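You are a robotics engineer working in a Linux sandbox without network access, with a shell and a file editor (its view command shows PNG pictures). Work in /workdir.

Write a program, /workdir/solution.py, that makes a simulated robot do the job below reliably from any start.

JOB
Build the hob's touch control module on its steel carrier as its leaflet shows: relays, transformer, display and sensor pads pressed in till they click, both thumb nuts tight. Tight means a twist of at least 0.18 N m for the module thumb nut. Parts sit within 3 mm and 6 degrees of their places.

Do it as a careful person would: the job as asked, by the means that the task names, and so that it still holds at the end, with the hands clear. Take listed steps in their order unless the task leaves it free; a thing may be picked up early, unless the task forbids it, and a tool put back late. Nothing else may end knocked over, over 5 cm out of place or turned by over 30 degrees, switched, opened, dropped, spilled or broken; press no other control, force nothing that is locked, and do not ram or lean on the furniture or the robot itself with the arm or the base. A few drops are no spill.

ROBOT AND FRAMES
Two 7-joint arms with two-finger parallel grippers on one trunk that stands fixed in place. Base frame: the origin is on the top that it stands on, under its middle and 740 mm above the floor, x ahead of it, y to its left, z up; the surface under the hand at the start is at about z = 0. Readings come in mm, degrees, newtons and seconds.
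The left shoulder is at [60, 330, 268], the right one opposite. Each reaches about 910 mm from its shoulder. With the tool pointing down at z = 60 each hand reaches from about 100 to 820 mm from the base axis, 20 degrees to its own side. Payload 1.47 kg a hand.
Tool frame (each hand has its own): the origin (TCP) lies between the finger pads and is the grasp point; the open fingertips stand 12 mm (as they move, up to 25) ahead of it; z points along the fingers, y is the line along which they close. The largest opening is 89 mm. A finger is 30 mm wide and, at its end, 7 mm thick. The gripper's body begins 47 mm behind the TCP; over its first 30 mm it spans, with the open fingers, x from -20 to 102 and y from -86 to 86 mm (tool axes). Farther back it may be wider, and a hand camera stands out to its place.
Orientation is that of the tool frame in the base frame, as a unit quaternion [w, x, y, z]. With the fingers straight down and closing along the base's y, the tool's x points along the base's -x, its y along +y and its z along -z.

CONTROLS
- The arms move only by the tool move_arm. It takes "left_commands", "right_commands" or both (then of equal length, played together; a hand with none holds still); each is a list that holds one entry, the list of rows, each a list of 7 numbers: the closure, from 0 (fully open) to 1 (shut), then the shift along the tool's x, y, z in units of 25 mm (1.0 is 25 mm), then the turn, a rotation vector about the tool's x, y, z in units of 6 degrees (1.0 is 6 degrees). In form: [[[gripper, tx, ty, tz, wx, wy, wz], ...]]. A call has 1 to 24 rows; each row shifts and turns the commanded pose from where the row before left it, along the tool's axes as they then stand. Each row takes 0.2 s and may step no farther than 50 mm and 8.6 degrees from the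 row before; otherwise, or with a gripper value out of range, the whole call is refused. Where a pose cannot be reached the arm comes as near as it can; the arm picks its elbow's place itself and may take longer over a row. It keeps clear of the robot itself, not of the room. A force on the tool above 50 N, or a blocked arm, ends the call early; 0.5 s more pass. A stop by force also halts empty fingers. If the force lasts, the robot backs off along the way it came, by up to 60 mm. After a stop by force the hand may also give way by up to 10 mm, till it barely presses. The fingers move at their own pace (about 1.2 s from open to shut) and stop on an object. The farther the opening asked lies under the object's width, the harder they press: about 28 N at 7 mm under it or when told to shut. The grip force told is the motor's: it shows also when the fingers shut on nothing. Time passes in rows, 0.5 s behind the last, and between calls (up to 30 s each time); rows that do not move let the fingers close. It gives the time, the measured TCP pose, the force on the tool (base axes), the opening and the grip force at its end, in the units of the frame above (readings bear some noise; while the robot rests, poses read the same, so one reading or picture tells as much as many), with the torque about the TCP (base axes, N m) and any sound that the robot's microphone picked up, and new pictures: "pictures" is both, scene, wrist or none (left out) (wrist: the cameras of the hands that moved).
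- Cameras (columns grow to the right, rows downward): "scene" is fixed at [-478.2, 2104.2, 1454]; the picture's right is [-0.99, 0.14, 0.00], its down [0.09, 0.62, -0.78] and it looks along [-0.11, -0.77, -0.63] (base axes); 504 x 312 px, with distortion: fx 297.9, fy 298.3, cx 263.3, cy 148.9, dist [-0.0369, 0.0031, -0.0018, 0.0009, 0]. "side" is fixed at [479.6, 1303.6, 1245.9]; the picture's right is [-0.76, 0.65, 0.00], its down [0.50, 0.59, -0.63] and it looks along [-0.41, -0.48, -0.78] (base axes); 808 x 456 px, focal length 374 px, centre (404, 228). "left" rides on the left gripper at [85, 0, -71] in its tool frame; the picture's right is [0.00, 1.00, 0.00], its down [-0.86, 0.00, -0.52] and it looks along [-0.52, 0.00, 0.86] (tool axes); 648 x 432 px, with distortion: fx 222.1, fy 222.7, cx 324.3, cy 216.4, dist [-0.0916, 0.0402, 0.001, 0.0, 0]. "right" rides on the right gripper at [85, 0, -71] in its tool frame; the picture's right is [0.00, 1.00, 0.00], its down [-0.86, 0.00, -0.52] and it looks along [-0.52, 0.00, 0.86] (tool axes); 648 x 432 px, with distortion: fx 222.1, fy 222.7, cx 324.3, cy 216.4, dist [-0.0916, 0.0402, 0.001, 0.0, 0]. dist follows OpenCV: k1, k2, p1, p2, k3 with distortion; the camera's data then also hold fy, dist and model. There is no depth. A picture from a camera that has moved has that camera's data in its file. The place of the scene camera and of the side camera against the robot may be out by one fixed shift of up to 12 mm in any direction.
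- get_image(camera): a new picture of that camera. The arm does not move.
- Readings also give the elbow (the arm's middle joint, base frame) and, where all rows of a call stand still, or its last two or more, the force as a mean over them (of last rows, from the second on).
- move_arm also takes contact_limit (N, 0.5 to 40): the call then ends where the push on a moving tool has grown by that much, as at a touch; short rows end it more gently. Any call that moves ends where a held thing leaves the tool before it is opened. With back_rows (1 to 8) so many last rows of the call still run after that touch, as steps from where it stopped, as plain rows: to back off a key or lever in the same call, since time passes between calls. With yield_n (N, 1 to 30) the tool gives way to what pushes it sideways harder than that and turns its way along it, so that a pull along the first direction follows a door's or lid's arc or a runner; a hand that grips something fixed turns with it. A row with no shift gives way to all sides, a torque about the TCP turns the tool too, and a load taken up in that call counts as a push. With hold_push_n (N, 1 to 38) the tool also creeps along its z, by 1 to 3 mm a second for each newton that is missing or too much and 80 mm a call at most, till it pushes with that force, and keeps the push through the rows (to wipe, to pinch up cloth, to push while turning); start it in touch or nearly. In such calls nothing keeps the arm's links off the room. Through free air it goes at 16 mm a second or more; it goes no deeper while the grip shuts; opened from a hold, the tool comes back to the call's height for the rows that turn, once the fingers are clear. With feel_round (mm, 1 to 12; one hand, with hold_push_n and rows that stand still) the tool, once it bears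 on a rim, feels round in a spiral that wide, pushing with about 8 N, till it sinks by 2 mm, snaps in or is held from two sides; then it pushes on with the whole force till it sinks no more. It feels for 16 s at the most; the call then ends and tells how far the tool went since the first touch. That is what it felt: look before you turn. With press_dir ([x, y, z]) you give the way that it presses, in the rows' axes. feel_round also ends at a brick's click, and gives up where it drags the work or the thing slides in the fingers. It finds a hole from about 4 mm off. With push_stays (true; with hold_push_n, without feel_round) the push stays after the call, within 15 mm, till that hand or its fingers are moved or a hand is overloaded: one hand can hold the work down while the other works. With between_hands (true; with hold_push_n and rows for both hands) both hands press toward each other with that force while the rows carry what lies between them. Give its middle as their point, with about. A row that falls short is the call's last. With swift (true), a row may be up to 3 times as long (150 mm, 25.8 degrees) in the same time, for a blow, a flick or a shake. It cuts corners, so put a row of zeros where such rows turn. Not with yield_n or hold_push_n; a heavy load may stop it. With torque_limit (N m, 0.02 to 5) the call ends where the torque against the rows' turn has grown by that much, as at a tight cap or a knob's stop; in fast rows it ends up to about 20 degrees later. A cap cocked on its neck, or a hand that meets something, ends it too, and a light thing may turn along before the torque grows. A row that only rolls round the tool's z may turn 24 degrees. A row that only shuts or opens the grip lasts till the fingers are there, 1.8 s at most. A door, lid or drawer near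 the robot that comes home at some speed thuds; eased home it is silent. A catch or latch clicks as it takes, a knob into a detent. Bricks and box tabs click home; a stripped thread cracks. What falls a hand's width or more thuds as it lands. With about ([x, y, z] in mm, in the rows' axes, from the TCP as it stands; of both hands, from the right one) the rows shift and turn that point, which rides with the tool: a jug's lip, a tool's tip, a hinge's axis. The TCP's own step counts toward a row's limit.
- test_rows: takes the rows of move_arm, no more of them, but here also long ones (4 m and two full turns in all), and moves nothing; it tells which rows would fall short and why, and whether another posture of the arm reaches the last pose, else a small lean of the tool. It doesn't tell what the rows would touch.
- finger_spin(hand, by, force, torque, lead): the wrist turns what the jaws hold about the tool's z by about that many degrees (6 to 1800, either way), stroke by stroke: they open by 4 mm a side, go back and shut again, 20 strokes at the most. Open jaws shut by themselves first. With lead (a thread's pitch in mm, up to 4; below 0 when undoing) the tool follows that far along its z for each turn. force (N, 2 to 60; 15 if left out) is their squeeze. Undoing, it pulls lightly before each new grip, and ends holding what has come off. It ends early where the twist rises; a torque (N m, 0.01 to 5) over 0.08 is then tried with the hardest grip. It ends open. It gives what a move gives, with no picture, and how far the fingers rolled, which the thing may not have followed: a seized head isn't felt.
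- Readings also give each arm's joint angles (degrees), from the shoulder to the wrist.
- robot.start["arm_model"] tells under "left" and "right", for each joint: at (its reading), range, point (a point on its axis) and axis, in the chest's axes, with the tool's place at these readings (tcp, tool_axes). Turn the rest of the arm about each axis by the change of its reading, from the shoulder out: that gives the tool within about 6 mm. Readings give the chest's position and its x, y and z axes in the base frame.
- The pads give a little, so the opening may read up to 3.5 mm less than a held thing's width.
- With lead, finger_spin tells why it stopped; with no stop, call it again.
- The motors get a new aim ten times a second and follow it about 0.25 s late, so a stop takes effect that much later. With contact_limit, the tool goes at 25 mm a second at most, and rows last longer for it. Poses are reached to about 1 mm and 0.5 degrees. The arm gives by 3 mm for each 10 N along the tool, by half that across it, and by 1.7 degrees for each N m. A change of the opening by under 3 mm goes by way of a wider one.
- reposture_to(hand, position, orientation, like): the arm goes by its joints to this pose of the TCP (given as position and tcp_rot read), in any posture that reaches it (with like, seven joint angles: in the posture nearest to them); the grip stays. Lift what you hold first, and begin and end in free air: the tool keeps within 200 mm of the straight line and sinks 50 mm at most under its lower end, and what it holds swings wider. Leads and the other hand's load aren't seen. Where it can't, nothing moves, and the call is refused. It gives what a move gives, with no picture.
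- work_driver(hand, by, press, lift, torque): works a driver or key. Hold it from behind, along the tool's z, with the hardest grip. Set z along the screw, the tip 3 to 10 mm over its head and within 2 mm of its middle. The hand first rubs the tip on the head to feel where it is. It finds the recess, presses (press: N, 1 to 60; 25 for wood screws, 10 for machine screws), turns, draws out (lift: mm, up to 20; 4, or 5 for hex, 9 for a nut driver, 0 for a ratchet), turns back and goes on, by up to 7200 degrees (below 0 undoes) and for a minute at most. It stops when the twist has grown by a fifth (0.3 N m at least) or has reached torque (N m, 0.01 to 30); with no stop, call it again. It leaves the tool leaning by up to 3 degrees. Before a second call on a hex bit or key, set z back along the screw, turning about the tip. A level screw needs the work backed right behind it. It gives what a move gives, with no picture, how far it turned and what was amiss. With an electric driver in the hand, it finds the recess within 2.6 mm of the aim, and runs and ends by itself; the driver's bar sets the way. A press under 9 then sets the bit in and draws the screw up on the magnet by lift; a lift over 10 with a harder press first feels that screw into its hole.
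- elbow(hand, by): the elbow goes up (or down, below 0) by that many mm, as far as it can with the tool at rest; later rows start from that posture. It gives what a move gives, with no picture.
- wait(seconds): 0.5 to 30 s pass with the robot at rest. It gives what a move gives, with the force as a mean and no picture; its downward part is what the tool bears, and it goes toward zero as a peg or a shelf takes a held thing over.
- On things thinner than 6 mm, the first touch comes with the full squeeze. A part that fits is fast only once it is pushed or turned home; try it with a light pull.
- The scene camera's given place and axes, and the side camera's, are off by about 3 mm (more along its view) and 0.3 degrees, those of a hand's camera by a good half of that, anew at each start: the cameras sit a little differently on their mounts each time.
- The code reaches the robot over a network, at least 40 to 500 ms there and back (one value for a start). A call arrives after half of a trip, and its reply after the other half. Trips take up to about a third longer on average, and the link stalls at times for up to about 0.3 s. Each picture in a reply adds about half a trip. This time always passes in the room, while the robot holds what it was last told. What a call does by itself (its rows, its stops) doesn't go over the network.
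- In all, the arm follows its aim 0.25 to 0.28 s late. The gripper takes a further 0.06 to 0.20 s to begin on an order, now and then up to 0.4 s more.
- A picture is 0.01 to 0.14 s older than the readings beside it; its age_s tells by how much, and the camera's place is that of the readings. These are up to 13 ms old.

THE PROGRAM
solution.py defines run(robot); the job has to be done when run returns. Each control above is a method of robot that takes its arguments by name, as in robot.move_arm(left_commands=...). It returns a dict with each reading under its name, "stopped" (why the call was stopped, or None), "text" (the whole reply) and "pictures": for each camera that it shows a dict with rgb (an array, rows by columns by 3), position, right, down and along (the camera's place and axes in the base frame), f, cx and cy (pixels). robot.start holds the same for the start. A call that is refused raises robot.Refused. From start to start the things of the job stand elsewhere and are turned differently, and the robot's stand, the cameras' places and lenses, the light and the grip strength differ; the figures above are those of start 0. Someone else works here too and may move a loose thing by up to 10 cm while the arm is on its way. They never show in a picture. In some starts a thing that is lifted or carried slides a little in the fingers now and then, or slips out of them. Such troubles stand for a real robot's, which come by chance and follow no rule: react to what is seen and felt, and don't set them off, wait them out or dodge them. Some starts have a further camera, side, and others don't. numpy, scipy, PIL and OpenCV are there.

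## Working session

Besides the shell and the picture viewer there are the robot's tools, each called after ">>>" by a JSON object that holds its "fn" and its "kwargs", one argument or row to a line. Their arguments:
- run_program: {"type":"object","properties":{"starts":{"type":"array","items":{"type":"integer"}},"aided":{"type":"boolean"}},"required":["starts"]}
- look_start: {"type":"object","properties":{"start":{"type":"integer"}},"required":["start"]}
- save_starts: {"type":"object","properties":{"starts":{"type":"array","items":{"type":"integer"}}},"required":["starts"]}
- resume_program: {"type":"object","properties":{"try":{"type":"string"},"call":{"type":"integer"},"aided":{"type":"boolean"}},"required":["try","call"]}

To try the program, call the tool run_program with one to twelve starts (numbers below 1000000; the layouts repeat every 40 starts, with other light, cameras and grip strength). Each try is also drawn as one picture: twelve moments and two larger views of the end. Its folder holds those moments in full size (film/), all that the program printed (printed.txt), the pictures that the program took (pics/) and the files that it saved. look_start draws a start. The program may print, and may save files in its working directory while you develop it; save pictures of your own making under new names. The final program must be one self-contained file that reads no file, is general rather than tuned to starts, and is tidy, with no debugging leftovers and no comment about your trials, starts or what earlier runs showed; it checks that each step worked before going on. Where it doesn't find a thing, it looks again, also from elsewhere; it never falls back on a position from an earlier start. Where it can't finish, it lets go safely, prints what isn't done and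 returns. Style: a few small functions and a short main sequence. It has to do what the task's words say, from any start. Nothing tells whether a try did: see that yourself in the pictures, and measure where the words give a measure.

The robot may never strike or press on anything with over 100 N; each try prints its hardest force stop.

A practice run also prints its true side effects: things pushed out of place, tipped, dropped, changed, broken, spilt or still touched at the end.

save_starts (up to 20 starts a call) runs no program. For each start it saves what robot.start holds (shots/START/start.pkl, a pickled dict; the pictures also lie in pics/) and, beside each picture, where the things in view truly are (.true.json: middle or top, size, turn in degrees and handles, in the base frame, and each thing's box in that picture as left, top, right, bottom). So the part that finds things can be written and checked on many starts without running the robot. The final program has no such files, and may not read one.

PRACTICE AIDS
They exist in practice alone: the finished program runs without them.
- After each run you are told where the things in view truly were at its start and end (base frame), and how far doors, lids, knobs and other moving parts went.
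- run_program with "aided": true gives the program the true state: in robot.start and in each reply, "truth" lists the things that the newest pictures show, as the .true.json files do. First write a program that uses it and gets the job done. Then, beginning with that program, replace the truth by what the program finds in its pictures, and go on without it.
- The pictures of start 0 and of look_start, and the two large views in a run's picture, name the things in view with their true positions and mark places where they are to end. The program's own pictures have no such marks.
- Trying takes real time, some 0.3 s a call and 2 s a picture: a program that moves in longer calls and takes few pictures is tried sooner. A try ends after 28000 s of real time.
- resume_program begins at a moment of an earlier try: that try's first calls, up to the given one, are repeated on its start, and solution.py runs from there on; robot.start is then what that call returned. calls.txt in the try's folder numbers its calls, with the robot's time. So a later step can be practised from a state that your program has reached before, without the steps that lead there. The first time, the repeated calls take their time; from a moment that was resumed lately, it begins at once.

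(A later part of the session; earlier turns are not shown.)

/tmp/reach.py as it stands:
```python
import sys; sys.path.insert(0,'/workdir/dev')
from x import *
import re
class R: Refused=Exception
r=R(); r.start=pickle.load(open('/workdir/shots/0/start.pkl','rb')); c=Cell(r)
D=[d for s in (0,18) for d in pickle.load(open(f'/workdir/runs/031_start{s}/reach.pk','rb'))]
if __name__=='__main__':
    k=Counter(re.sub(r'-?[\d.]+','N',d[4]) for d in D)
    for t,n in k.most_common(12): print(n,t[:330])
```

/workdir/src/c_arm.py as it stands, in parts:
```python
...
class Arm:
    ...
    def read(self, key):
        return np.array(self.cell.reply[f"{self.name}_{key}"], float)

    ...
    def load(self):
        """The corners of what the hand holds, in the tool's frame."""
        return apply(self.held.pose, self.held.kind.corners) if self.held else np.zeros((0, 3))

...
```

```bash
cd /workdir/dev; cat > /tmp/reach5.py <<'E'
exec(open('/tmp/reach.py').read().split("if __name__")[0])
A=np.load('/tmp/A.npy')
S=[(d[1],a[2]) for d,a in zip(D,A) if not a[1] and a[3]>5 and ('robot\'s body' in d[4] or a[2]) and a[6]<120]
T=np.array([s[0] for s in S]); ok=np.array([s[1] for s in S])>0; T[:,:3,3]-=c.arms[1].chain.base
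print(len(S),ok.sum())
def dist(p,z0=-100):
    q=T[:,:3,:3]@p+T[:,:3,3]; return np.hypot(np.hypot(q[:,0],q[:,1]),np.maximum(z0-q[:,2],0))
left=~ok; 
for it in range(6):
    best=[]
    for x,y,z,z0 in product(range(-40,121,10),range(0,71,10),range(-200,31,10),(-100,50,70,90)):
        d=np.minimum(dist(np.array([x,y,z]),z0),dist(np.array([x,-y,z]),z0)); R=np.sort(d[ok])[0]
        best.append(((d[left]<R).sum(),x,y,z,z0,round(R,1)))
    best.sort(reverse=True); print(left.sum(),best[:4]); n,x,y,z,z0,R=best[0]
    left&=~(np.minimum(dist(np.array([x,y,z]),z0),dist(np.array([x,-y,z]),z0))<R)
E
python /tmp/reach5.py | sed 's/np.int64//g; s/np.float64//g'
```

```text
493 382
111 [((61), 0, 20, -10, 90, (104.9)), ((57), 0, 30, -50, 90, (106.3)), ((56), 0, 40, -40, 90, (97.7)), ((55), 0, 50, -20, 90, (88.7))]
50 [((14), 0, 70, -30, 70, (73.0)), ((13), 60, 0, -100, 90, (116.9)), ((13), 60, 0, -100, 70, (116.9)), ((13), 60, 0, -100, 50, (116.9))]
36 [((8), 110, 40, -70, 90, (52.0)), ((8), 110, 40, -70, 70, (52.0)), ((8), 110, 40, -70, 50, (52.0)), ((8), 110, 40, -70, -100, (52.0))]
28 [((8), 30, 0, 30, 90, (79.2)), ((8), 20, 10, 30, 90, (82.8)), ((8), 20, 0, 30, 90, (87.4)), ((8), 10, 0, 30, 90, (96.0))]
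20 [((4), 70, 40, 20, 90, (36.0)), ((3), 120, 10, -80, 90, (59.8)), ((3), 120, 10, -80, 70, (59.8)), ((3), 120, 10, -80, 50, (59.8))]
16 [((3), 120, 10, -80, 90, (59.8)), ((3), 120, 10, -80, 70, (59.8)), ((3), 120, 10, -80, 50, (59.8)), ((3), 120, 10, -80, -100, (59.8))]
```

```bash
cd /workdir; wc -l src/*.py; cat src/a_geometry.py src/b_hand.py src/c_arm.py
```

```text
   89 src/a_geometry.py
  129 src/b_hand.py
  219 src/c_arm.py
  218 src/d_view.py
  128 src/e_kinds.py
  170 src/f_find.py
  187 src/g_cell.py
  172 src/h_grip.py
  137 src/i_build.py
 1449 total
"""Builds the hob's touch control module on its steel carrier, in the order of the leaflet.

Lengths are in mm and angles in degrees. A pose is a 4 x 4 matrix, in the base frame unless said otherwise.
"""
from collections import Counter
from contextlib import suppress
from dataclasses import dataclass
from functools import cached_property, lru_cache
from itertools import cycle, islice, product

import cv2
import numpy as np
from numpy.linalg import inv, norm
from scipy.optimize import least_squares
from scipy.spatial.transform import Rotation


class Trouble(Exception):
    """A step did not work out."""


class Lost(Exception):
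    """There is no use in trying a step again."""


# ---------------------------------------------------------------- geometry

UP = (0, 0, 1)


def pose(at=(0, 0, 0), turn=np.eye(3)):
    result = np.eye(4)
    result[:3, :3], result[:3, 3] = turn, at
    return result


def spin(vector):
    return Rotation.from_rotvec(vector, degrees=True).as_matrix()


def spin_vector(turn):
    return Rotation.from_matrix(turn).as_rotvec(degrees=True)


def flat(x, y, z, yaw=0):
    return pose((x, y, z), spin((0, 0, yaw)))


def raised(frame, by):
    return flat(0, 0, by) @ frame


def apply(frame, points):
    return np.asarray(points, float) @ frame[:3, :3].T + frame[:3, 3]


def yaw_of(frame):
    return np.degrees(np.arctan2(frame[1, 0], frame[0, 0]))


def tilt_of(frame):
    return np.degrees(np.arccos(np.clip(frame[2, 2], -1, 1)))


def pointing_down(yaw, lean=0):
    """Tool axes. At yaw 0 the camera is on the robot's side; a lean above 0 raises the camera's side."""
    return spin((0, 0, yaw)) @ spin((0, lean + 180, 0))


def box(size, at=(0, 0, 0)):
    """Corners of a box that stands on the given point."""
    return np.array([[x, y, z] for x in (-.5, .5) for y in (-.5, .5) for z in (0, 1)]) * size + at


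def drum(width, height, at=(0, 0, 0)):
    """Corners of an upright cylinder that stands on the given point."""
    angles = np.radians(np.arange(0, 360, 15))
    levels = (0, height) if height else (0,)
    return np.array([[np.cos(a) * width / 2, np.sin(a) * width / 2, z] for a in angles for z in levels]) + at


def skin(solid, step):
    """Points all over the box that bounds a solid."""
    low, high = solid.min(0), solid.max(0)
    grid = np.stack(np.meshgrid(*[np.linspace(a, b, int((b - a) / step) + 2) for a, b in zip(low, high)]), -1)
    grid = grid.reshape(-1, 3)
    return grid[((grid == low) | (grid == high)).any(1)]


# ---------------------------------------------------------------- the hand and the table

WIDEST, LEAST_WRIST_BEND = 89, 18
CAMERA = pose((85, 0, -71), spin((0, -31.13, 0)) @ spin((0, 0, 90)))


def fingertip(gap):
    """How far the fingertips stand ahead of the TCP."""
    return np.sqrt(55 ** 2 - ((gap - 16) / 2) ** 2) - 29.7


def finger_solids(gap):
    end = fingertip(gap)
    pieces = ((31, 7, 18, 18), (32, 13, 30, 47), (36, 40, 37, 75))
    return [box((40, 120 + gap * .6, 35), (0, 0, -82))] + [
        box((wide, thick, long), (0, side * (gap + thick) / 2, end - back))
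        for wide, thick, long, back in pieces for side in (-1, 1)]


@lru_cache
def hand_points(gap, step):
    body = [box((40, 30, 40), (88, 0, -104)), box((76, 104, 95), (0, 0, -155)), box((24, 36, 38), (-44, 0, -121)),
            box((80, 80, 130), (0, 0, -285))]
    return np.vstack([skin(solid, step) for solid in finger_solids(gap)] + [skin(solid, 2 * step) for solid in body])


class Relief:
    """The height of whatever stands on the table, on a grid."""
    CORNER, CELL, SHAPE = np.array([-200, -900]), 1.5, (640, 1200)

    def __init__(self, things, margin):
        self.heights = np.zeros(self.SHAPE, np.float32)
        solids = [apply(thing.pose, solid) for thing in things for solid in thing.solids]
        for solid in sorted(solids, key=lambda corners: corners[:, 2].max()):
            rim = cv2.convexHull(np.round(self.cells(solid)).astype(np.int32))
            cv2.fillConvexPoly(self.heights, rim[..., ::-1].copy(), float(solid[:, 2].max()))
        size = 2 * round(margin / self.CELL) + 1
        self.heights = cv2.dilate(self.heights, cv2.getStructuringElement(cv2.MORPH_ELLIPSE, (size, size)))

    def cells(self, points):
        return (points[..., :2] - self.CORNER) / self.CELL

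    def under(self, points):
        cells = np.clip(np.round(self.cells(points)).astype(int), 0, np.array(self.SHAPE) - 1)
        return self.heights[cells[..., 0], cells[..., 1]]

    def clearance(self, points):
        return (points[..., 2] - self.under(points)).min(-1)


@dataclass
class Room:
    """The wall on the right and the foot of the leaflet, which leans back; also the trunk's pole and the plate that juts from it."""
    wall: float
    front: float

    def clearance(self, points):
        x, y, z = np.moveaxis(points, -1, 0)
        leaflet = (self.front + 0.51 * np.minimum(z, 380) - x) * 0.89
        plate = norm(np.maximum([x - 75, np.abs(y) - 28, np.abs(z - 97) - 11], 0), axis=0)
        foot = norm(np.maximum([np.hypot(x, y) - 50, z - 90], 0), axis=0)
        return np.min([y - self.wall, leaflet, plate, foot, np.hypot(x + 45, y) - 28], 0)


class Chain:
    """An arm's kinematics, for many postures at once."""

    def __init__(self, start, name):
        model, chest = start["arm_model"][name], np.array(start["chest position"])
        self.rest, self.limits = np.array(model["at"]), np.array(model["range"])
        self.limits[5, 0] = LEAST_WRIST_BEND
        self.axes = np.array(model["axis"]) / norm(model["axis"], axis=1, keepdims=True)
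        self.points = np.array(model["point"]) + chest
        self.tool = pose(np.array(model["tcp"]) + chest, np.array(model["tool_axes"]).T)
        self.base = self.points[0] * (1, 1, 0)

    def forward(self, postures):
        """The tool's place and axes, and a point on each joint's axis with that axis."""
        cross = np.cross(np.eye(3), self.axes[:, None])
        angles = np.radians(postures - self.rest)[..., None, None]
        turns = np.eye(3) + np.sin(angles) * cross + (1 - np.cos(angles)) * (cross @ cross)
        turn, shift, points, axes = np.tile(np.eye(3), (len(postures), 1, 1)), 0, [], []
        for joint in range(7):
            points.append(turn @ self.points[joint] + shift)
            axes.append(turn @ self.axes[joint])
            turn = turn @ turns[:, joint]
            shift = points[-1] - turn @ self.points[joint]
        return turn @ self.tool[:3, 3] + shift, turn @ self.tool[:3, :3], np.stack(points, 1), np.stack(axes, 1)

    def guesses(self, tool):
        wrist = apply(tool, (0, 0, -247)) - self.base
        bearing = np.degrees(np.arctan2(wrist[1], wrist[0])) * np.sign(self.axes[0, 2])
        return np.array([[bearing - swivel, shoulder, swivel, 130, roll, 70, 0]
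                         for swivel in range(-90, 91, 30) for shoulder in (-30, 25) for roll in (-70, 0, 70)], float)

    def inverse(self, tool, postures):
        """Those postures that reach the pose, each found from one of the given ones, and which these were."""
        for _ in range(20):
            place, turn, points, axes = self.forward(postures)
            twist = np.radians(spin_vector(tool[:3, :3] @ turn.transpose(0, 2, 1)))
            error = np.hstack([(tool[:3, 3] - place) / 300, twist])
            if np.abs(error).max() < 2e-3:
                break
            effect = np.concatenate([np.cross(axes, place[:, None] - points) / 300, axes], 2)
            weights = np.linalg.solve(effect.transpose(0, 2, 1) @ effect + 1e-3 * np.eye(6), error[..., None])
            step = np.degrees(effect @ weights)[..., 0]
            postures = postures + step / np.maximum(1, np.abs(step).max(1, keepdims=True) / 40)
        return postures, np.abs(error).max(1) < 4e-3

    def slack(self, postures):
        return np.minimum(postures - self.limits[:, 0], self.limits[:, 1] - postures).min(1)

    def balls(self, postures, gap):
        """Middles and radii of balls that cover the arm, three to a rod, from the column out to the knuckles."""
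        place, turn, points, axes = self.forward(postures)
        shoulder, top, elbow, wrist, flange = (points[:, joint] for joint in (1, 2, 3, 5, 6))
        x, y, z = turn.transpose(2, 0, 1)
        up, plate, across = (top - shoulder) * .43, axes[:, 1] * 85, y * (20 + gap / 4)
        forearm = wrist - axes[:, 4] * 190 * np.sign(((wrist - elbow) * axes[:, 4]).sum(1, keepdims=True))
        rods = ((shoulder * (1, 1, .15), shoulder * (1, 1, .75), 48), (shoulder, shoulder + plate, 52),
                (shoulder + plate, shoulder + plate + up, 46), (shoulder + up, top, 52),
                (elbow + axes[:, 3] * 20, elbow - axes[:, 3] * 65, 50), (elbow - axes[:, 3] * 65, forearm - axes[:, 3] * 65, 50),
                (forearm, wrist - axes[:, 5] * 45, 52), (wrist + axes[:, 5] * 20, flange - z * 97, 44),
                (flange - z * 50, place - z * 105, 50), (place - z * 85 + x * 88, place - z * 105 + x * 40, 22),
                (place - z * 70 + across, place - z * 70 - across, 42))
        middles = [a + share * (b - a) for a, b, _ in rods for share in (0, .5, 1)]
        return np.stack(middles, 1), np.repeat([radius for *_, radius in rods], 3)


# ---------------------------------------------------------------- moving an arm

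TRAVEL_HEIGHT = 92
RESTS = {"left": (-80, 30, 0, 40, 0, 80, 0), "right": (80, -5, -70, 50, 0, 90, 0)}


def backed(tool, rise):
    """The pose drawn back by that height: in the plane of the fingers, and toward the side to which the hand leans."""
    way = UP - .6 * tool[:3, 2] * (1, 1, 0)
    way -= tool[:3, 1] * (way @ tool[:3, 1])
    return pose(rise * way / way[2]) @ tool


def above(tool, gap, load=()):
    """The pose drawn back till the hand and its load are at the height of travel."""
    lowest = apply(tool, [*hand_points(round(gap), 100), *load])[:, 2].min()
    return backed(tool, max(0, TRAVEL_HEIGHT + 6 - lowest))


class Arm:
    def __init__(self, cell, name):
        self.cell, self.name = cell, name
        self.chain = Chain(cell.robot.start, name)
        self.rest, self.aim, self.grip = np.array(RESTS[name], float), self.pose, 0.0
        self.held, self.source, self.clicked, self.parked, self.setbacks = None, None, False, False, 0
        self.mount, self.offsets = np.zeros(6), []

    def read(self, key):
        return np.array(self.cell.reply[f"{self.name}_{key}"], float)

    @property
    def pose(self):
        return pose(self.read("position"), Rotation.from_quat(np.roll(self.read("tcp_rot"), -1)).as_matrix())

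    @property
    def joints(self):
        return self.read("joint angles")

    @property
    def gap(self):
        return float(self.read("finger_gap"))

    @property
    def load(self):
        """The corners of what the hand holds, in the tool's frame."""
        return apply(self.held.pose, self.held.kind.corners) if self.held else np.zeros((0, 3))

    @property
    def extent(self):
        return np.vstack([self.load, (0, 0, fingertip(self.gap))])

    @property
    def other(self):
        return next(arm for arm in self.cell.arms if arm is not self)

    def clearance(self, postures, other_posture):
        """How far the arm stays from the room and from the robot itself."""
        middles, radii = self.chain.balls(postures, self.gap)
        others = np.broadcast_to(self.other.chain.balls(other_posture[None], WIDEST)[0], middles.shape)

        def apart(mine, theirs, among):
            gaps = norm(middles[:, mine, None] - among[:, None, theirs], axis=-1) - radii[mine, None] - radii[theirs]
            return gaps.min((1, 2))

        room = np.minimum((self.cell.room.clearance(middles) - radii)[:, 6:].min(1) - 8,
                          (middles[..., 2] - radii)[:, 12:22].min(1) - 80)
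        return room, np.minimum(apart(np.s_[12:], np.s_[:], others), apart(np.s_[20:], np.s_[:12], middles)) - 26

    def plan(self, *tools):
        """Postures for the first pose from which the others can be reached too, with their costs, the best first."""
        postures, good = self.chain.inverse(tools[0], np.vstack([self.chain.guesses(tools[0]), self.joints]))
        first = postures = (postures[good] + 180) % 360 - 180
        strain = np.zeros(len(first))
        for tool in tools:
            if len(first) == 0:
                return []
            postures, reached = self.chain.inverse(tool, postures)
            (room, body), slack = self.clearance(postures, self.other.rest), self.chain.slack(postures)
            elbow = self.chain.forward(postures)[2][:, 3, 2]
            strain = np.maximum(strain, np.maximum(0, 40 - room) / 10 + np.maximum(0, 20 - body) / 6
                                + np.maximum(0, 25 - slack) / 6 + (600 - elbow) / 100
                                + np.abs(postures[:, 4]) / 100 + np.abs(postures[:, 2]) / 200)
            good = reached & (room > 0) & (body > 0) & (slack > 4)
            first, postures, strain = first[good], postures[good], strain[good]
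        return sorted(zip(strain + np.abs(first - self.joints).sum(1) / 500, first), key=lambda plan: plan[0])

    def cost(self, *tools):
        return min((cost for cost, _ in self.plan(*tools)), default=np.inf)

    def margins(self, postures):
        """By how much the arm, the hand and its load keep clear of everything, each with its margin taken off."""
        place, turn = self.chain.forward(postures)[:2]
        hand = place[:, None] + np.vstack([hand_points(round(self.gap), 100), self.load]) @ turn.transpose(0, 2, 1)
        room, body = self.clearance(postures, self.other.joints)
        return np.stack([room - 10, body - 4, self.cell.room.clearance(hand).min(1) - 20,
                         hand[..., 2].min(1) - TRAVEL_HEIGHT], 1)

    def ways(self, end):
        """Series of postures that lead to the given one through free air, the direct one first."""
        start, chance = self.joints, np.random.default_rng(0)
        least = np.minimum(self.margins(np.array([start, end])).min(0) - 2, 0)
        for spread in np.linspace(0, 40, 300):
            between = start + (end - start) * chance.uniform(.2, .8) + chance.normal(size=7) * spread
            way = [start, between, end] if spread else [start, end]
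            postures = np.vstack([np.linspace(a, b, 25) for a, b in zip(way, way[1:])])
            if self.chain.slack(between[None])[0] > 3 and all(
                    (self.margins(some) >= least).all() for some in (postures[4::8], postures)):
                yield way

    def legs(self, start, end):
        """Cuts a move of the joints into legs on which the tool keeps near the straight line."""
        places = self.chain.forward(np.linspace(start, end, 15))[0]
        bulge = norm(places - np.linspace(places[0], places[-1], 15), axis=1).max()
        if bulge < 130 and places[:, 2].min() > min(places[0, 2], places[-1, 2]) - 30:
            return [end]
        return self.legs(start, (start + end) / 2) + self.legs((start + end) / 2, end)

    def reposture(self, posture):
        place, turn = (values[0] for values in self.chain.forward(posture[None])[:2])
        self.cell.reply = self.cell.robot.reposture_to(
            hand=self.name, position=place.tolist(), like=posture.tolist(),
            orientation=np.roll(Rotation.from_matrix(turn).as_quat(), 1).tolist())
        self.aim, self.parked = self.pose if self.cell.reply["stopped"] else pose(place, turn), False
        if self.cell.reply["stopped"]:
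            raise Trouble(f"the {self.name} arm was stopped on its way")

    def swing(self, posture):
        """Goes to a posture by the joints. Tells whether there was a way."""
        for attempt in range(2):
            way = next(islice(self.ways(posture), attempt, None), None)
            try:
                for start, end in zip(way or (), (way or ())[1:]):
                    for leg in self.legs(start, end):
                        self.reposture(leg)
                return way is not None
            except self.cell.robot.Refused:
                continue
        return False

    def park(self):
        if not self.parked and not self.swing(self.rest):
            raise Trouble(f"the {self.name} arm found no way to its rest")
        self.parked = True

    def travel(self, tool, *then):
        """Goes to a pose in free air, in a posture that suits the poses that are to follow. Tells whether it could."""
        self.other.park()
        tried = []
        for _, posture in self.plan(tool, *then):
            if len(tried) < 4 and all(np.abs(posture - other).max() > 20 for other in tried):
                if self.swing(posture):
                    return True
                tried.append(posture)
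        return False

    def approach(self, tool):
        """Goes to free air above a pose. Tells whether it could, and the pose is in reach from there."""
        return self.travel(above(tool, self.gap, self.load), tool) and "every row is in reach" in self.cell.robot.test_rows(
            **self.commands(self.rows(tool, 30)))["text"]

    def commands(self, rows):
        return {f"{self.name}_commands": [[[self.grip, *map(float, row)] for row in rows]]}

    def rows(self, tool, step):
        """Rows that lead straight to a pose."""
        shift, twist = tool[:3, 3] - self.aim[:3, 3], spin_vector(self.aim[:3, :3].T @ tool[:3, :3])
        count = min(int(max(norm(shift) / step, norm(twist) / 8)) + 1, 23)
        return [np.r_[(self.aim[:3, :3] @ spin(twist * row / count)).T @ shift / 25, twist / 6] / count
                for row in range(count)] + [np.zeros(6)]

    def play(self, rows, **options):
        reply = self.cell.reply = self.cell.robot.move_arm(**self.commands(rows), **options)
        self.clicked |= "heard: snap" in reply["text"]
        if reply["stopped"] or "hold_push_n" in options:
            self.aim = self.pose
        return reply

    def move(self, tool, step=30, **options):
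        """Goes straight to a pose. Tells whether it got there without a stop."""
        rows, self.aim = self.rows(tool, step), tool
        return not self.play(rows, **options)["stopped"]

    def lower(self, by, limit):
        """Goes straight down till it touches something. Tells whether it went all the way."""
        return self.move(raised(self.aim, -by), 4, contact_limit=limit)

    def settle(self, tool):
        """Goes to a pose nearby, and makes up for what the arm then lacks."""
        for _ in range(4):
            if np.abs(apply(tool, self.extent) - apply(self.pose, self.extent))[:, :2].max() < .35:
                return
            if not self.move(tool @ inv(self.pose) @ self.aim, 6, contact_limit=8):
                raise Trouble(f"the {self.name} hand met something")

    def jaws(self, gap):
        self.grip = float(np.clip(1 - gap / WIDEST, 0, 1))
        self.play([np.zeros(6)])

    def press(self, force, **options):
        self.play(np.zeros((4, 6)), hold_push_n=force, **options)

    def lift(self):
        """Goes straight up, till the hand and its load are above everything on the table."""
        tool = above(self.aim, self.gap, self.load)
        return tool[2, 3] < self.aim[2, 3] + 2 or self.move(tool)

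    def view(self):
        """The picture that came with the last reply."""
        picture = self.cell.reply["pictures"][self.name]
        given = pose(picture["position"], np.stack([picture[axis] for axis in ("right", "down", "along")], 1))
        given[:3, :3] = Rotation.from_matrix(given[:3, :3]).as_matrix()
        self.offsets.append((given @ inv(CAMERA) - self.pose)[:3, 3])
        return View(picture, pose(-np.mean(self.offsets, 0)) @ given @ inv(CAMERA), self.gap, self.mount)

    def look(self):
        self.play([np.zeros(6)], pictures="wrist")
        return self.view()
```

```bash
cd /workdir; cat src/d_view.py src/e_kinds.py src/f_find.py
```

```text
# ---------------------------------------------------------------- pictures and outlines

WOOD, WIDE_SEARCH = (-.42, .03, -.7), (7, 4, 2.5, 1.5, 1.5)


@lru_cache
def mounted_camera(*mount):
    return CAMERA @ pose(mount[:3], spin(mount[3:]))


def opened(mask, size):
    kernel = np.ones((size, size), np.uint8)
    return cv2.dilate(cv2.erode(mask.astype(np.uint8), kernel), kernel, anchor=((size - 1) // 2,) * 2) > 0


def is_wood(blue, green, light):
    return (-.4 < blue) & (blue < .17) & (np.abs(green) < .12)


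def is_mat(blue, green, light):
    return (.62 < blue) & (blue < .92) & (np.abs(green) < .06)


def is_blue(blue, green, light):
    return (blue > .92) | (blue > .5) & (green < -.07)


def is_yellow(blue, green, light):
    return (blue < -.4) & (green > .15)


def is_grey(blue, green, light):
    return (blue < .7) & (green < .15)


def is_black(blue, green, light):
    return (np.abs(blue - .4) < .2) & (np.abs(green) < .12) & (light < -.4)


def is_brown(blue, green, light):
    return (blue < -.25) & (0.02 < green) & (green < .2)


def is_green(blue, green, light):
    return (blue > .35) & (green > .2)


def is_not_blue(blue, green, light):
    return blue < .8


def hidden(eye, frame, solids, points, grow):
    """Which points lie behind the boxes that bound the given solids."""
    eye = apply(inv(frame), eye)
    sight = apply(inv(frame), points) - eye + 1e-9
    behind = np.zeros(len(points), bool)
    for solid in solids:
        low, high = (solid.min(0) - grow - eye) / sight, (solid.max(0) + grow - eye) / sight
        enter, leave = np.minimum(low, high).max(1), np.maximum(low, high).min(1)
        behind |= (enter < leave) & (enter < .998) & (leave > 0)
    return behind


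class View:
    """A picture from a hand's camera. The mount, a correction of the camera's place, is shared with the arm."""

    def __init__(self, picture, tool, gap, mount):
        self.image, self.tool, self.gap, self.mount = picture["rgb"].astype(np.float32), tool, gap, mount
        self.matrix = np.array([[picture["f"], 0, picture["cx"] - .5], [0, picture["fy"], picture["cy"] - .5], [0, 0, 1]])
        self.distortion = np.array(picture["dist"], float)

    @cached_property
    def tones(self):
        """How much bluer, greener and lighter than the table's wood each pixel is, as logarithms."""
        colours = np.log(cv2.GaussianBlur(self.image, (0, 0), .6) + 4)
        white = np.median(colours[405:, 260:390], (0, 1))
        red, green, blue = np.moveaxis(colours - white, -1, 0)
        tones = np.stack([blue - red, green - (red + blue) / 2, (red + green + blue) / 3], -1)
        wood = tones[(np.abs(tones - WOOD) < (.22, .08, 1.2)).all(-1)]
        return tones - np.median(np.vstack([wood, [WOOD] * 500]), 0).astype(np.float32)

    @cached_property
    def foreground(self):
        """What is neither wood nor mat."""
        return opened(~opened(self.where(is_wood), 3) & ~opened(self.where(is_mat), 3), 4)

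    @cached_property
    def black(self):
        """What is far darker than its surroundings."""
        light = np.clip(128 + 40 * self.tones[..., 2], 0, 255).astype(np.uint8)
        return opened(light < cv2.medianBlur(light, 101) - 36.0, 5)

    @cached_property
    def ground(self):
        """Where each pixel's ray meets the table's plane."""
        rays = self.rays(np.stack(np.meshgrid(np.arange(1.5, 648, 4), np.arange(1.5, 432, 4)), -1)).reshape(108, 162, 3)
        return cv2.resize(self.eye + rays * self.eye[2] / np.maximum(-rays[..., 2:], 1e-3), (648, 432))

    @cached_property
    def clear(self):
        """Which pixels the gripper leaves free."""
        frame = np.zeros(self.image.shape[:2], bool)
        frame[2:372, 2:-2] = True
        return frame & ~self.covered(self.tool, [skin(solid, 12) for solid in finger_solids(self.gap)], 0)

    def where(self, test):
        return test(*np.moveaxis(self.tones, -1, 0))

    def covered(self, frame, solids, grow):
        """The pixels on which the solids show."""
        mask = np.zeros(self.image.shape[:2], np.uint8)
        for solid in solids:
            cv2.fillConvexPoly(mask, cv2.convexHull(np.round(self.project(apply(frame, solid))).astype(np.int32)), 1)
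        return cv2.dilate(mask, np.ones((2 * grow + 1,) * 2)) > 0

    def pick(self, image, points):
        """The image's values where the points show; zero outside it."""
        pixels = self.project(points).astype(np.float32)
        return cv2.remap(image.astype(np.float32), pixels[..., 0], pixels[..., 1], cv2.INTER_LINEAR)

    @property
    def camera(self):
        return self.tool @ mounted_camera(*self.mount)

    @property
    def eye(self):
        return self.camera[:3, 3]

    def project(self, points):
        seen = apply(inv(self.camera), points)
        xy = seen[..., :2] / np.maximum(seen[..., 2:], 1)
        r2 = np.minimum((xy ** 2).sum(-1, keepdims=True), 9)
        k1, k2, p1, p2, k3 = self.distortion
        xy = xy * (1 + r2 * (k1 + r2 * (k2 + r2 * k3)) + 2 * (xy @ [p2, p1])[..., None]) + r2 * [p2, p1]
        return xy * np.diag(self.matrix)[:2] + self.matrix[:2, 2]

    def rays(self, pixels):
        pixels = np.array(pixels, float).reshape(-1, 1, 2)
        xy = cv2.undistortPointsIter(pixels, self.matrix, self.distortion, None, None, (3, 40, 1e-6))[:, 0]
        return np.c_[xy, np.ones(len(xy))] @ self.camera[:3, :3].T

    def sample(self, pixels, image=None):
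        pixels = pixels.astype(np.float32)
        return cv2.remap(self.image if image is None else image, pixels[..., 0], pixels[..., 1],
                         cv2.INTER_CUBIC, borderMode=cv2.BORDER_REPLICATE)

    def shows(self, points):
        pixels = self.project(points)
        inside = (pixels > 4).all(1) & (pixels < (643, 372)).all(1)
        return inside & ~hidden(self.eye, self.tool, finger_solids(self.gap), points, 1.5)

    def outline(self, frame, solids, blockers=()):
        """Points along the visible outlines of the solids, in their frame, and the normals there in the picture."""
        rims = [solid[cv2.convexHull(self.project(apply(frame, solid)).astype(np.float32), returnPoints=False)[:, 0]]
                for solid in solids]
        starts, ways = np.vstack(rims), np.vstack([np.roll(rim, -1, 0) - rim for rim in rims])
        along = self.project(apply(frame, starts + ways)) - self.project(apply(frame, starts))
        lengths = norm(along, axis=1)
        counts = np.clip(lengths / 3, lengths > .8, 25).astype(int)
        sides = np.repeat(np.arange(len(counts)), counts)
        shares = (np.arange(len(sides)) - (np.cumsum(counts) - counts)[sides] + .5) / counts[sides]
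        points = starts[sides] + shares[:, None] * ways[sides]
        places, owners = apply(frame, points), np.repeat(np.arange(len(rims)), [len(rim) for rim in rims])[sides]
        seen = self.shows(places)
        for index, solid in enumerate(solids):
            if np.ptp(solid, axis=0).all():
                seen &= ~hidden(self.eye, frame, [solid], places, -.1) | (owners == index)
        for thing in blockers:
            seen &= ~hidden(self.eye, thing.pose, thing.solids, places, .5)
        return points[seen], (along[sides, ::-1] * (1, -1) / lengths[sides, None])[seen]

    def edges(self, pixels, normals, reach):
        """The nearest strong edge across each pixel, and whether there is one."""
        steps = np.arange(-reach - 1, reach + 1.01, .25)
        colours = self.sample(pixels[:, None] + steps[:, None] * normals[:, None])
        slopes, steps = norm(colours[:, 4:] - colours[:, :-4], axis=2), steps[3:-3]
        peaks = (slopes[:, 1:-1] >= slopes[:, :-2]) & (slopes[:, 1:-1] > slopes[:, 2:])
        best = np.argmax(peaks * slopes[:, 1:-1] * np.exp(-.5 * (steps / reach) ** 2), 1)
        before, top, after = (slopes[np.arange(len(best)), best + k] for k in range(3))
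        finer = np.clip((before - after) / np.minimum(2 * (before - 2 * top + after), -1e-6), -1, 1)
        return pixels + (steps[best] + finer / 4)[:, None] * normals, peaks.any(1) & (top > 5)


def fit(views, frame, solids, slack, reaches=(4, 2.5, 1.5, 1.5), axes=np.eye(3), blockers=(), calibrate=False):
    """Moves the solids' outlines onto the edges in the views. Gives the pose and the share of outline that fits.

    The slack says how far the pose may be off along and about the axes. With calibrate, the mount is fitted too.
    """
    mount, values = views[0].mount.copy(), np.zeros(12 if calibrate else 6)

    def moved(values):
        if calibrate:
            views[0].mount[:] = mount + values[6:] * (2, 2, 3, .25, .25, .25)
        change = values[:6] * slack
        return pose(frame[:3, 3] + axes @ change[:3], spin(axes @ change[3:]) @ frame[:3, :3])

    def misses(values):
        now = moved(values)
        return np.concatenate([((view.project(apply(now, points)) - edges) * normals).sum(1)
                               for view, points, edges, normals in matches])

    for reach in reaches:
        now, matches, total = moved(values), [], 0
        for view in views:
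            points, normals = view.outline(now, solids, blockers)
            if len(points):
                edges, found = view.edges(view.project(apply(now, points)), normals, reach)
                matches.append((view, points[found], edges[found], normals[found]))
                total += len(points)
        if total < 12:
            return moved(0 * values), 0.0
        errors, step = misses(values), 0 * values
        slopes = np.stack([(misses(values + .01 * unit) - errors) / .01 for unit in np.eye(len(values))])
        for _ in range(8):
            weighted = slopes / (1 + ((errors + step @ slopes) / (.2 * reach + .1)) ** 2)
            step = -np.linalg.solve(weighted @ slopes.T + np.eye(len(values)), weighted @ errors + values)
        values = values + step
    return moved(values), np.exp(-.5 * (misses(values) / .5) ** 2).sum() / total
# ---------------------------------------------------------------- the things of the job

@dataclass(eq=False)
class Kind:
    """A kind of thing. Its frame lies in the middle of its underside.

    solids, lines: its convex pieces, and flat outlines that show on them
    colour:        the test that its pixels pass
    twins:         the turns that leave its shape as it is
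    mark:          (face, reader) for what tells the twins apart; the reader gives 1 or more where it is plain
    widths:        its width between the fingers, for each yaw of the tool at which it can be held
    waist:         the heights between which the fingers may hold it
    turns:         the yaws with which it fits its seat
    holds:         how far aside and how deep the middle of its waist may lie between the fingers when it is fitted
    """
    name: str
    solids: list
    lines: tuple = ()
    colour: callable = is_not_blue
    twins: tuple = ((0, 0, 0),)
    mark: tuple = ()
    widths: dict = None
    waist: tuple = ()
    turns: tuple = (0,)
    holds: tuple = ((0, 4),)

    @cached_property
    def corners(self):
        return np.vstack(self.solids)

    @cached_property
    def middle(self):
        return (self.corners.min(0) + self.corners.max(0)) / 2

    @cached_property
    def outlines(self):
        return [*self.solids, *self.lines]


@dataclass(eq=False)
class Thing:
    kind: Kind
    pose: np.ndarray

    @property
    def solids(self):
        return self.kind.solids

    @property
    def middle(self):
        return apply(self.pose, self.kind.middle)

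    def turned(self, vector):
        middle = self.kind.middle
        return Thing(self.kind, self.pose @ pose(middle, spin(vector)) @ pose(-middle))


def faces(solid):
    return [solid[solid[:, axis] == bound[axis]] for axis in range(3) for bound in (solid.min(0), solid.max(0))]


def rings(widths, heights, xs=(0,)):
    return [drum(width, 0, (x, 0, height)) for width in widths for height in heights for x in xs]


def read_label(tones):
    """The relay's rating is printed in white, above its middle."""
    above, on, below = (tones([(x, -10.7, z) for x in range(-5, 6)])[:, 0].mean() for z in (17.5, 14, 10))
    return ((above + below) / 2 - on) / .15


def read_hole(tones):
    """The pad has a hole in its underside."""
    return (tones(drum(9, 0))[:, 2].min() - tones(drum(1.2, 0))[:, 2].mean()) / .15


def read_digits(tones):
    return -tones([(x, y, 14) for x in range(-15, 16, 2) for y in (-3, 0, 3)])[:, 1].mean() / .1


def read_coil(tones):
    return (tones([(0, -9, 20.4), (0, 9, 20.4)])[:, 1].mean() - tones([(-10, 0, 24), (10, 0, 24)])[:, 1].mean()) / .3


def read_terminal(tones):
    return -tones([(x, -40, 24) for x in range(-100, -39, 3)])[:, 0].mean() / .3


def read_pegs(tones):
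    return (.7 - tones([(-90, 80, 20), (-30, 80, 20)])[:, 0].max()) / .2


HALF_TURN, BOX_TURNS = ((0, 0, 0), (0, 0, 180)), ((0, 0, 0), (0, 0, 180), (180, 0, 0), (0, 180, 0))
STUDS, RELAY_PLACES, PAD_PLACES = (-104, 104), (-75, -45, -15, 15), (-70, -35, 70)
ALL_ROUND, EDGE_HOLDS = range(0, 360, 30), tuple(product((0, -40, 40), (8.5, 4, 1)))

RELAY = Kind("relay", [box((15.4, 21.4, 20))], faces(box((15.4, 21.4, 20))), is_blue, BOX_TURNS, ((0, -1, 0), read_label),
             {0: 22, 180: 22, 90: 16, 270: 16}, (0, 20), (0, 180))
TRANSFORMER = Kind("transformer", [box((31.5, 27.5, 6)), box((31.5, 10.3, 18), (0, 0, 6)), box((18, 25.2, 12), (0, 0, 8.4))],
                   [box((31.5, 10.3, 0), (0, 0, 24))], mark=(UP, read_coil),
                   widths={0: 26, 180: 26, 90: 32, 270: 32}, waist=(8, 20), turns=(0, 180))
SPACER = Kind("spacer", [drum(15, 30)], rings((6.6, 15), (0, 30)), is_grey, BOX_TURNS[::2], (),
              dict.fromkeys(ALL_ROUND, 15), (0, 30), ALL_ROUND)
NUT = Kind("thumb nut", [drum(26.3, 9, (0, 0, 5)), drum(12.5, 5)], rings([6.4], (0, 14)) + rings([26.3], (5, 14)), is_yellow,
           widths=dict.fromkeys(ALL_ROUND, 26), waist=(5, 14), turns=ALL_ROUND)
DISPLAY = Kind("display", [box((40, 18, 14))], [box((37, 15, 0), (0, 0, 14)), *faces(box((40, 18, 14)))[:4]], is_grey,
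               BOX_TURNS[::2], (UP, read_digits), {0: 18, 180: 18, 90: 40, 270: 40}, (4, 14), (0, 180))
PAD = Kind("sensor pad", [drum(15.6, 15)], rings([15.6], (0, 15)), is_grey, BOX_TURNS[::2], ((0, 0, -1), read_hole),
           dict.fromkeys(ALL_ROUND, 16), (0, 15), ALL_ROUND)

CARRIER = Kind("carrier", [box((249.5, 67.3, 3), (0, 0, 12)), box((269, 89.5, 12)), box((69.5, 12, 12), (-70, -38, 12)),
                           *(drum(5.8, 59, (x, 0, 15)) for x in STUDS)], (), is_black, HALF_TURN, (UP, read_terminal))
POWER_BOARD = Kind("power board", [box((240, 56, 3)), box((36.6, 32.6, 4), (60, 0, 3)),
                                   *(box((20.6, 26.6, 4), (x, 0, 3)) for x in RELAY_PLACES)],
                   rings([15], [3], STUDS), is_brown, HALF_TURN, (), {0: 56, 180: 56}, (0, 3), (0,), EDGE_HOLDS)
TOUCH_BOARD = Kind("touch board", [box((240, 56, 3)), box((44.6, 22.6, 4), (18, 0, 3)),
                                   *(drum(3, 7, (x, 0, 3)) for x in PAD_PLACES)],
                   rings([15], [3], STUDS) + rings([21], [3], PAD_PLACES), is_green, HALF_TURN, (), {0: 56, 180: 56}, (0, 3), (0,), EDGE_HOLDS)
MAT = Kind("mat", [box((238, 218, 1), (0, 0, 8)), box((250, 230, 8)), *(drum(5, 12, (x, 80, 9)) for x in (-90, -30))],
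           (), is_mat, HALF_TURN, (UP, read_pegs))
RACK = Kind("rack", [box((290, 245, 12)), *(box((16, 200, 12), (x, 0, 12)) for x in (-60, 60))])
COLUMN = Kind("column", [drum(128, 14), drum(92, 200)])
FOOT = Kind("foot of the trunk", [drum(102, 60), drum(84, 95)])
OVERHANG = Kind("plate on the trunk", [box((135, 56, 22), (8, 0, 86))])
MAT_TOP, RACK_TOP = 9, 24
BOARDS, CLICKING = (POWER_BOARD, TOUCH_BOARD), (RELAY, TRANSFORMER, DISPLAY, PAD)


# ---------------------------------------------------------------- finding things in pictures

def chart(low, high, z, cell):
    """A level grid of points."""
    x, y = np.meshgrid(np.arange(low[0], high[0], cell), np.arange(low[1], high[1], cell), indexing="ij")
    return np.stack([x, y, np.full(x.shape, float(z))], -1)


def patches(mask):
    """The connected patches of a mask, the largest first."""
    labels = cv2.connectedComponents(mask.astype(np.uint8))[1]
    return [labels == label for label in np.argsort(-np.bincount(labels.ravel())[1:]) + 1]


def votes(views, masks, usable, points):
    """For each point, how many views show it within their mask, and how many show it at all."""
    return (sum(view.pick(mask & free, points) > .5 for view, mask, free in zip(views, masks, usable)),
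            sum(view.pick(free, points) > .5 for view, free in zip(views, usable)))


def measure_room(views):
    points = chart((0, -900), (700, 400), 0, 3)
    wood = opened(votes(views, [view.where(is_wood) for view in views], [view.clear for view in views], points)[0], 5)
    return Room(np.percentile(np.where(wood, points[..., 1], 0).min(1)[wood.any(1)], 25),
                np.percentile(np.where(wood, points[..., 0], 0).max(0)[wood.any(0)], 60))


def facing(thing, eye):
    """How squarely the thing's marked face looks at the eye."""
    return thing.pose[:3, :3] @ thing.kind.mark[0] @ (eye - thing.middle) / norm(eye - thing.middle)


def marked(views, thing):
    """How plainly the mark shows where it would be on the thing, from 0 to 1; None where no view can tell."""
    views = [view for view in views if thing.kind.mark and facing(thing, view.eye) > .45
             and view.shows(apply(thing.pose, [thing.kind.middle]))[0]]
    if not views:
        return None
    view = max(views, key=lambda view: facing(thing, view.eye) ** 2 / norm(view.eye - thing.middle))
    return np.clip(thing.kind.mark[1](lambda points: view.pick(view.tones, apply(thing.pose, [points]))[0]), 0, 1)


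def belief(views, thing):
    reading = marked(views, thing)
    return .4 if reading is None else reading


def find_plate(views, kind, level, low, high):
    """A big flat thing that stands on that level, by the colour of its first solid; None if there is none."""
    (length, width, _), top = np.ptp(kind.solids[0], axis=0), kind.solids[0][:, 2].max()
    points, pattern = chart(low, high, level + top, 3), chart((-180, -180), (181, 181), 0, 3)
    coloured, seen = votes(views, [view.where(kind.colour) for view in views], [view.clear for view in views], points)
    share, options = (coloured / np.maximum(seen, 1)).astype(np.float32), []
    for yaw in range(0, 180, 3):
        outside = (np.abs(apply(flat(0, 0, 0, -yaw), pattern)[..., :2]) - (length / 2, width / 2)).max(-1)
        inner, border = outside < 0, (outside > 0) & (outside < 12)
        match = cv2.filter2D(share, -1, inner / inner.sum() - .5 * border / border.sum(), borderType=cv2.BORDER_CONSTANT)
        options.append((match.max(), flat(*points.reshape(-1, 3)[match.argmax(), :2], level, yaw)))
    fits = []
    for match, frame in sorted(options, key=lambda option: -option[0])[:5]:
        near = sorted(views, key=lambda view: norm(view.eye - frame[:3, 3]) / (view.shows(frame[None, :3, 3])[0] + .1))[:4]
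        for twin in kind.twins * int(match > .2):
            place, share = fit(near, Thing(kind, frame).turned(twin).pose, kind.outlines, (4, 4, 0, 0, 0, 2), (6, 4, 2.5, 1.5))
            fits += [(share + belief(near, Thing(kind, place)) / 4, Thing(kind, place))] * int(share > .15)
    return max(fits, key=lambda result: result[0], default=(0, None))[1]


def tangents(view, mask, usable, middle, reach=34):
    """Planes from the camera that touch the mask's patch at that point, as rows of outward normal and offset."""
    sight, pixel = (middle - view.eye) / norm(middle - view.eye), view.project(middle)
    ways = drum(2, 0) @ Rotation.align_vectors(sight, UP)[0].as_matrix().T
    window = usable & view.covered(pose(middle), [reach * ways], 1)
    rims = cv2.findContours((mask & window).astype(np.uint8), cv2.RETR_EXTERNAL, cv2.CHAIN_APPROX_NONE)[0]
    rims = [rim[:, 0] for rim in rims if cv2.pointPolygonTest(rim, pixel.tolist(), True) > -4]
    if not rims:
        return np.zeros((0, 4))
    rim = np.vstack(rims)
    rays = view.rays(rim)
    slopes = rays @ ways.T / (rays @ sight)[:, None]
    normals = ways - slopes.max(0)[:, None] * sight
    normals /= norm(normals, axis=1, keepdims=True)
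    columns, rows = rim[slopes.argmax(0)].T
    return np.c_[normals, normals @ view.eye][cv2.erode(window.astype(np.uint8), np.ones((5, 5)))[rows, columns] > 0]


def between_planes(kind, planes):
    """Guesses at how the part may lie so that it touches the planes: (mean miss, thing, whether it lies flat)."""
    normals, offsets, corners = planes[:, :3], planes[:, 3], kind.corners - kind.middle

    def room(turns):
        return offsets - (normals @ turns @ corners.T).max(-1)

    def misses(values):
        return np.r_[room(spin(values[3:]) @ turn) - normals @ values[:3], values[3:] / 10]

    def guess(place, turn, lies_flat):
        miss = np.sqrt(np.log1p((room(turn) - normals @ place) ** 2).mean())
        return miss, Thing(kind, pose(place, turn) @ pose(-kind.middle)), lies_flat

    for lying in ((0, 0), (45, 0), (90, 0), (135, 0), (180, 0), (0, 90)):
        turns = spin(np.outer(np.arange(144) * 5, UP)) @ spin((*lying, 0))
        heights = np.repeat((0, MAT_TOP), 72) - (corners @ turns[0, 2]).min()
        left = room(turns) - np.outer(heights, normals[:, 2])
        places = left @ np.linalg.pinv(normals[:, :2]).T
        best = np.abs(left - places @ normals[:, :2].T).sum(1).argmin()
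        place, turn = np.r_[places[best], heights[best]], turns[best]
        if sum(lying) % 90 == 0:
            yield guess(place, turn, True)
        values = least_squares(misses, np.r_[place, 0, 0, 0], loss="cauchy", x_scale=(1, 1, 1, 4, 4, 4), max_nfev=20).x
        yield guess(values[:3], spin(values[3:]) @ turn, False)


def identify(views, usable, cells):
    """Guesses at what stands on these points, and how; the best first."""
    middle, guesses = cells.mean(0), []
    near = sorted(zip(views, usable), key=lambda pair: norm(pair[0].eye - middle))
    near = [(view, free) for view, free in near if view.pick(free, cells[None]).mean() > .7][:5]
    blue, yellow = (np.mean([view.pick(view.where(test), cells[None]) for view, _ in near] or 0)
                    for test in (is_blue, is_yellow))
    for kind in [RELAY] if blue > .3 else [NUT] if yellow > .8 else [NUT, TRANSFORMER] if yellow > .1 else [PAD, SPACER, DISPLAY]:
        planes = [tangents(view, view.foreground & view.where(kind.colour) | view.black & (kind in (TRANSFORMER, DISPLAY)),
                           free, middle) for view, free in near]
        if sum(len(some) > 8 for some in planes) >= 2:
            guesses += between_planes(kind, np.vstack(planes))
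    return sorted(guesses, key=lambda guess: guess[0])


def find_parts(views, room, low, high, others, share):
    """For each small thing within the bounds, a list of guesses. It must show in that share of the views."""
    points, found = chart(low, high, MAT_TOP + 2.5, 1.5), []
    usable = [view.clear & (room.clearance(view.ground) > 3) & (view.ground[..., 0] > -55) for view in views]

    def explain(thing):
        for view, free in zip(views, usable):
            free &= ~view.covered(thing.pose, thing.solids, 2)

    def unexplained():
        taken, seen = votes(views, [view.foreground for view in views], usable, points)
        return [points[patch] for patch in patches(opened((taken >= 2) & (taken >= share * seen), 3))]

    for thing in others:
        explain(thing)
    for _ in range(2):
        for cells in unexplained():
            guesses = identify(views, usable, cells) if 30 < len(cells) < 1500 else []
            if guesses and guesses[0][0] < 1.4:
                found.append(guesses)
                explain(guesses[0][1])
    return found + [[(0, Thing(Kind("something", [np.vstack([cells * (1, 1, 0), cells + (0, 0, 14)])]), pose()), False)]
                    for cells in unexplained() if len(cells) > 20]


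def sharpen(views, guesses, neighbours):
    """Fits the guesses to the edges. Gives the best one, its share of fitting outline, and its lead over other ways of lying."""
    options = []
    for miss, thing, lies_flat in guesses:
        if miss < guesses[0][0] + .7:
            kind, slack = thing.kind, (1.5, 1.5, .6, 0, 0, 5) if lies_flat else (1.5, 1.5, 1.5, 6, 6, 6)
            thing = max((thing.turned(twin) for twin in kind.twins), key=lambda twin: belief(views, twin))
            frame, share = fit(views, thing.pose @ pose(kind.middle), [solid - kind.middle for solid in kind.outlines],
                               slack, (4, 3, 2, 1.5, 1.5), blockers=neighbours)
            thing = max((Thing(kind, frame @ pose(-kind.middle)).turned(twin) for twin in kind.twins),
                        key=lambda twin: belief(views, twin))
            options.append((share + .08 * lies_flat + .12 * belief(views, thing), share, thing))
    score, share, best = max(options, key=lambda option: option[0])
    rivals = [other for other, _, thing in options
              if thing.kind is not best.kind or abs(abs(thing.pose[2, 2]) - abs(best.pose[2, 2])) > .2]
    return best, share, score - max(rivals, default=0)
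```

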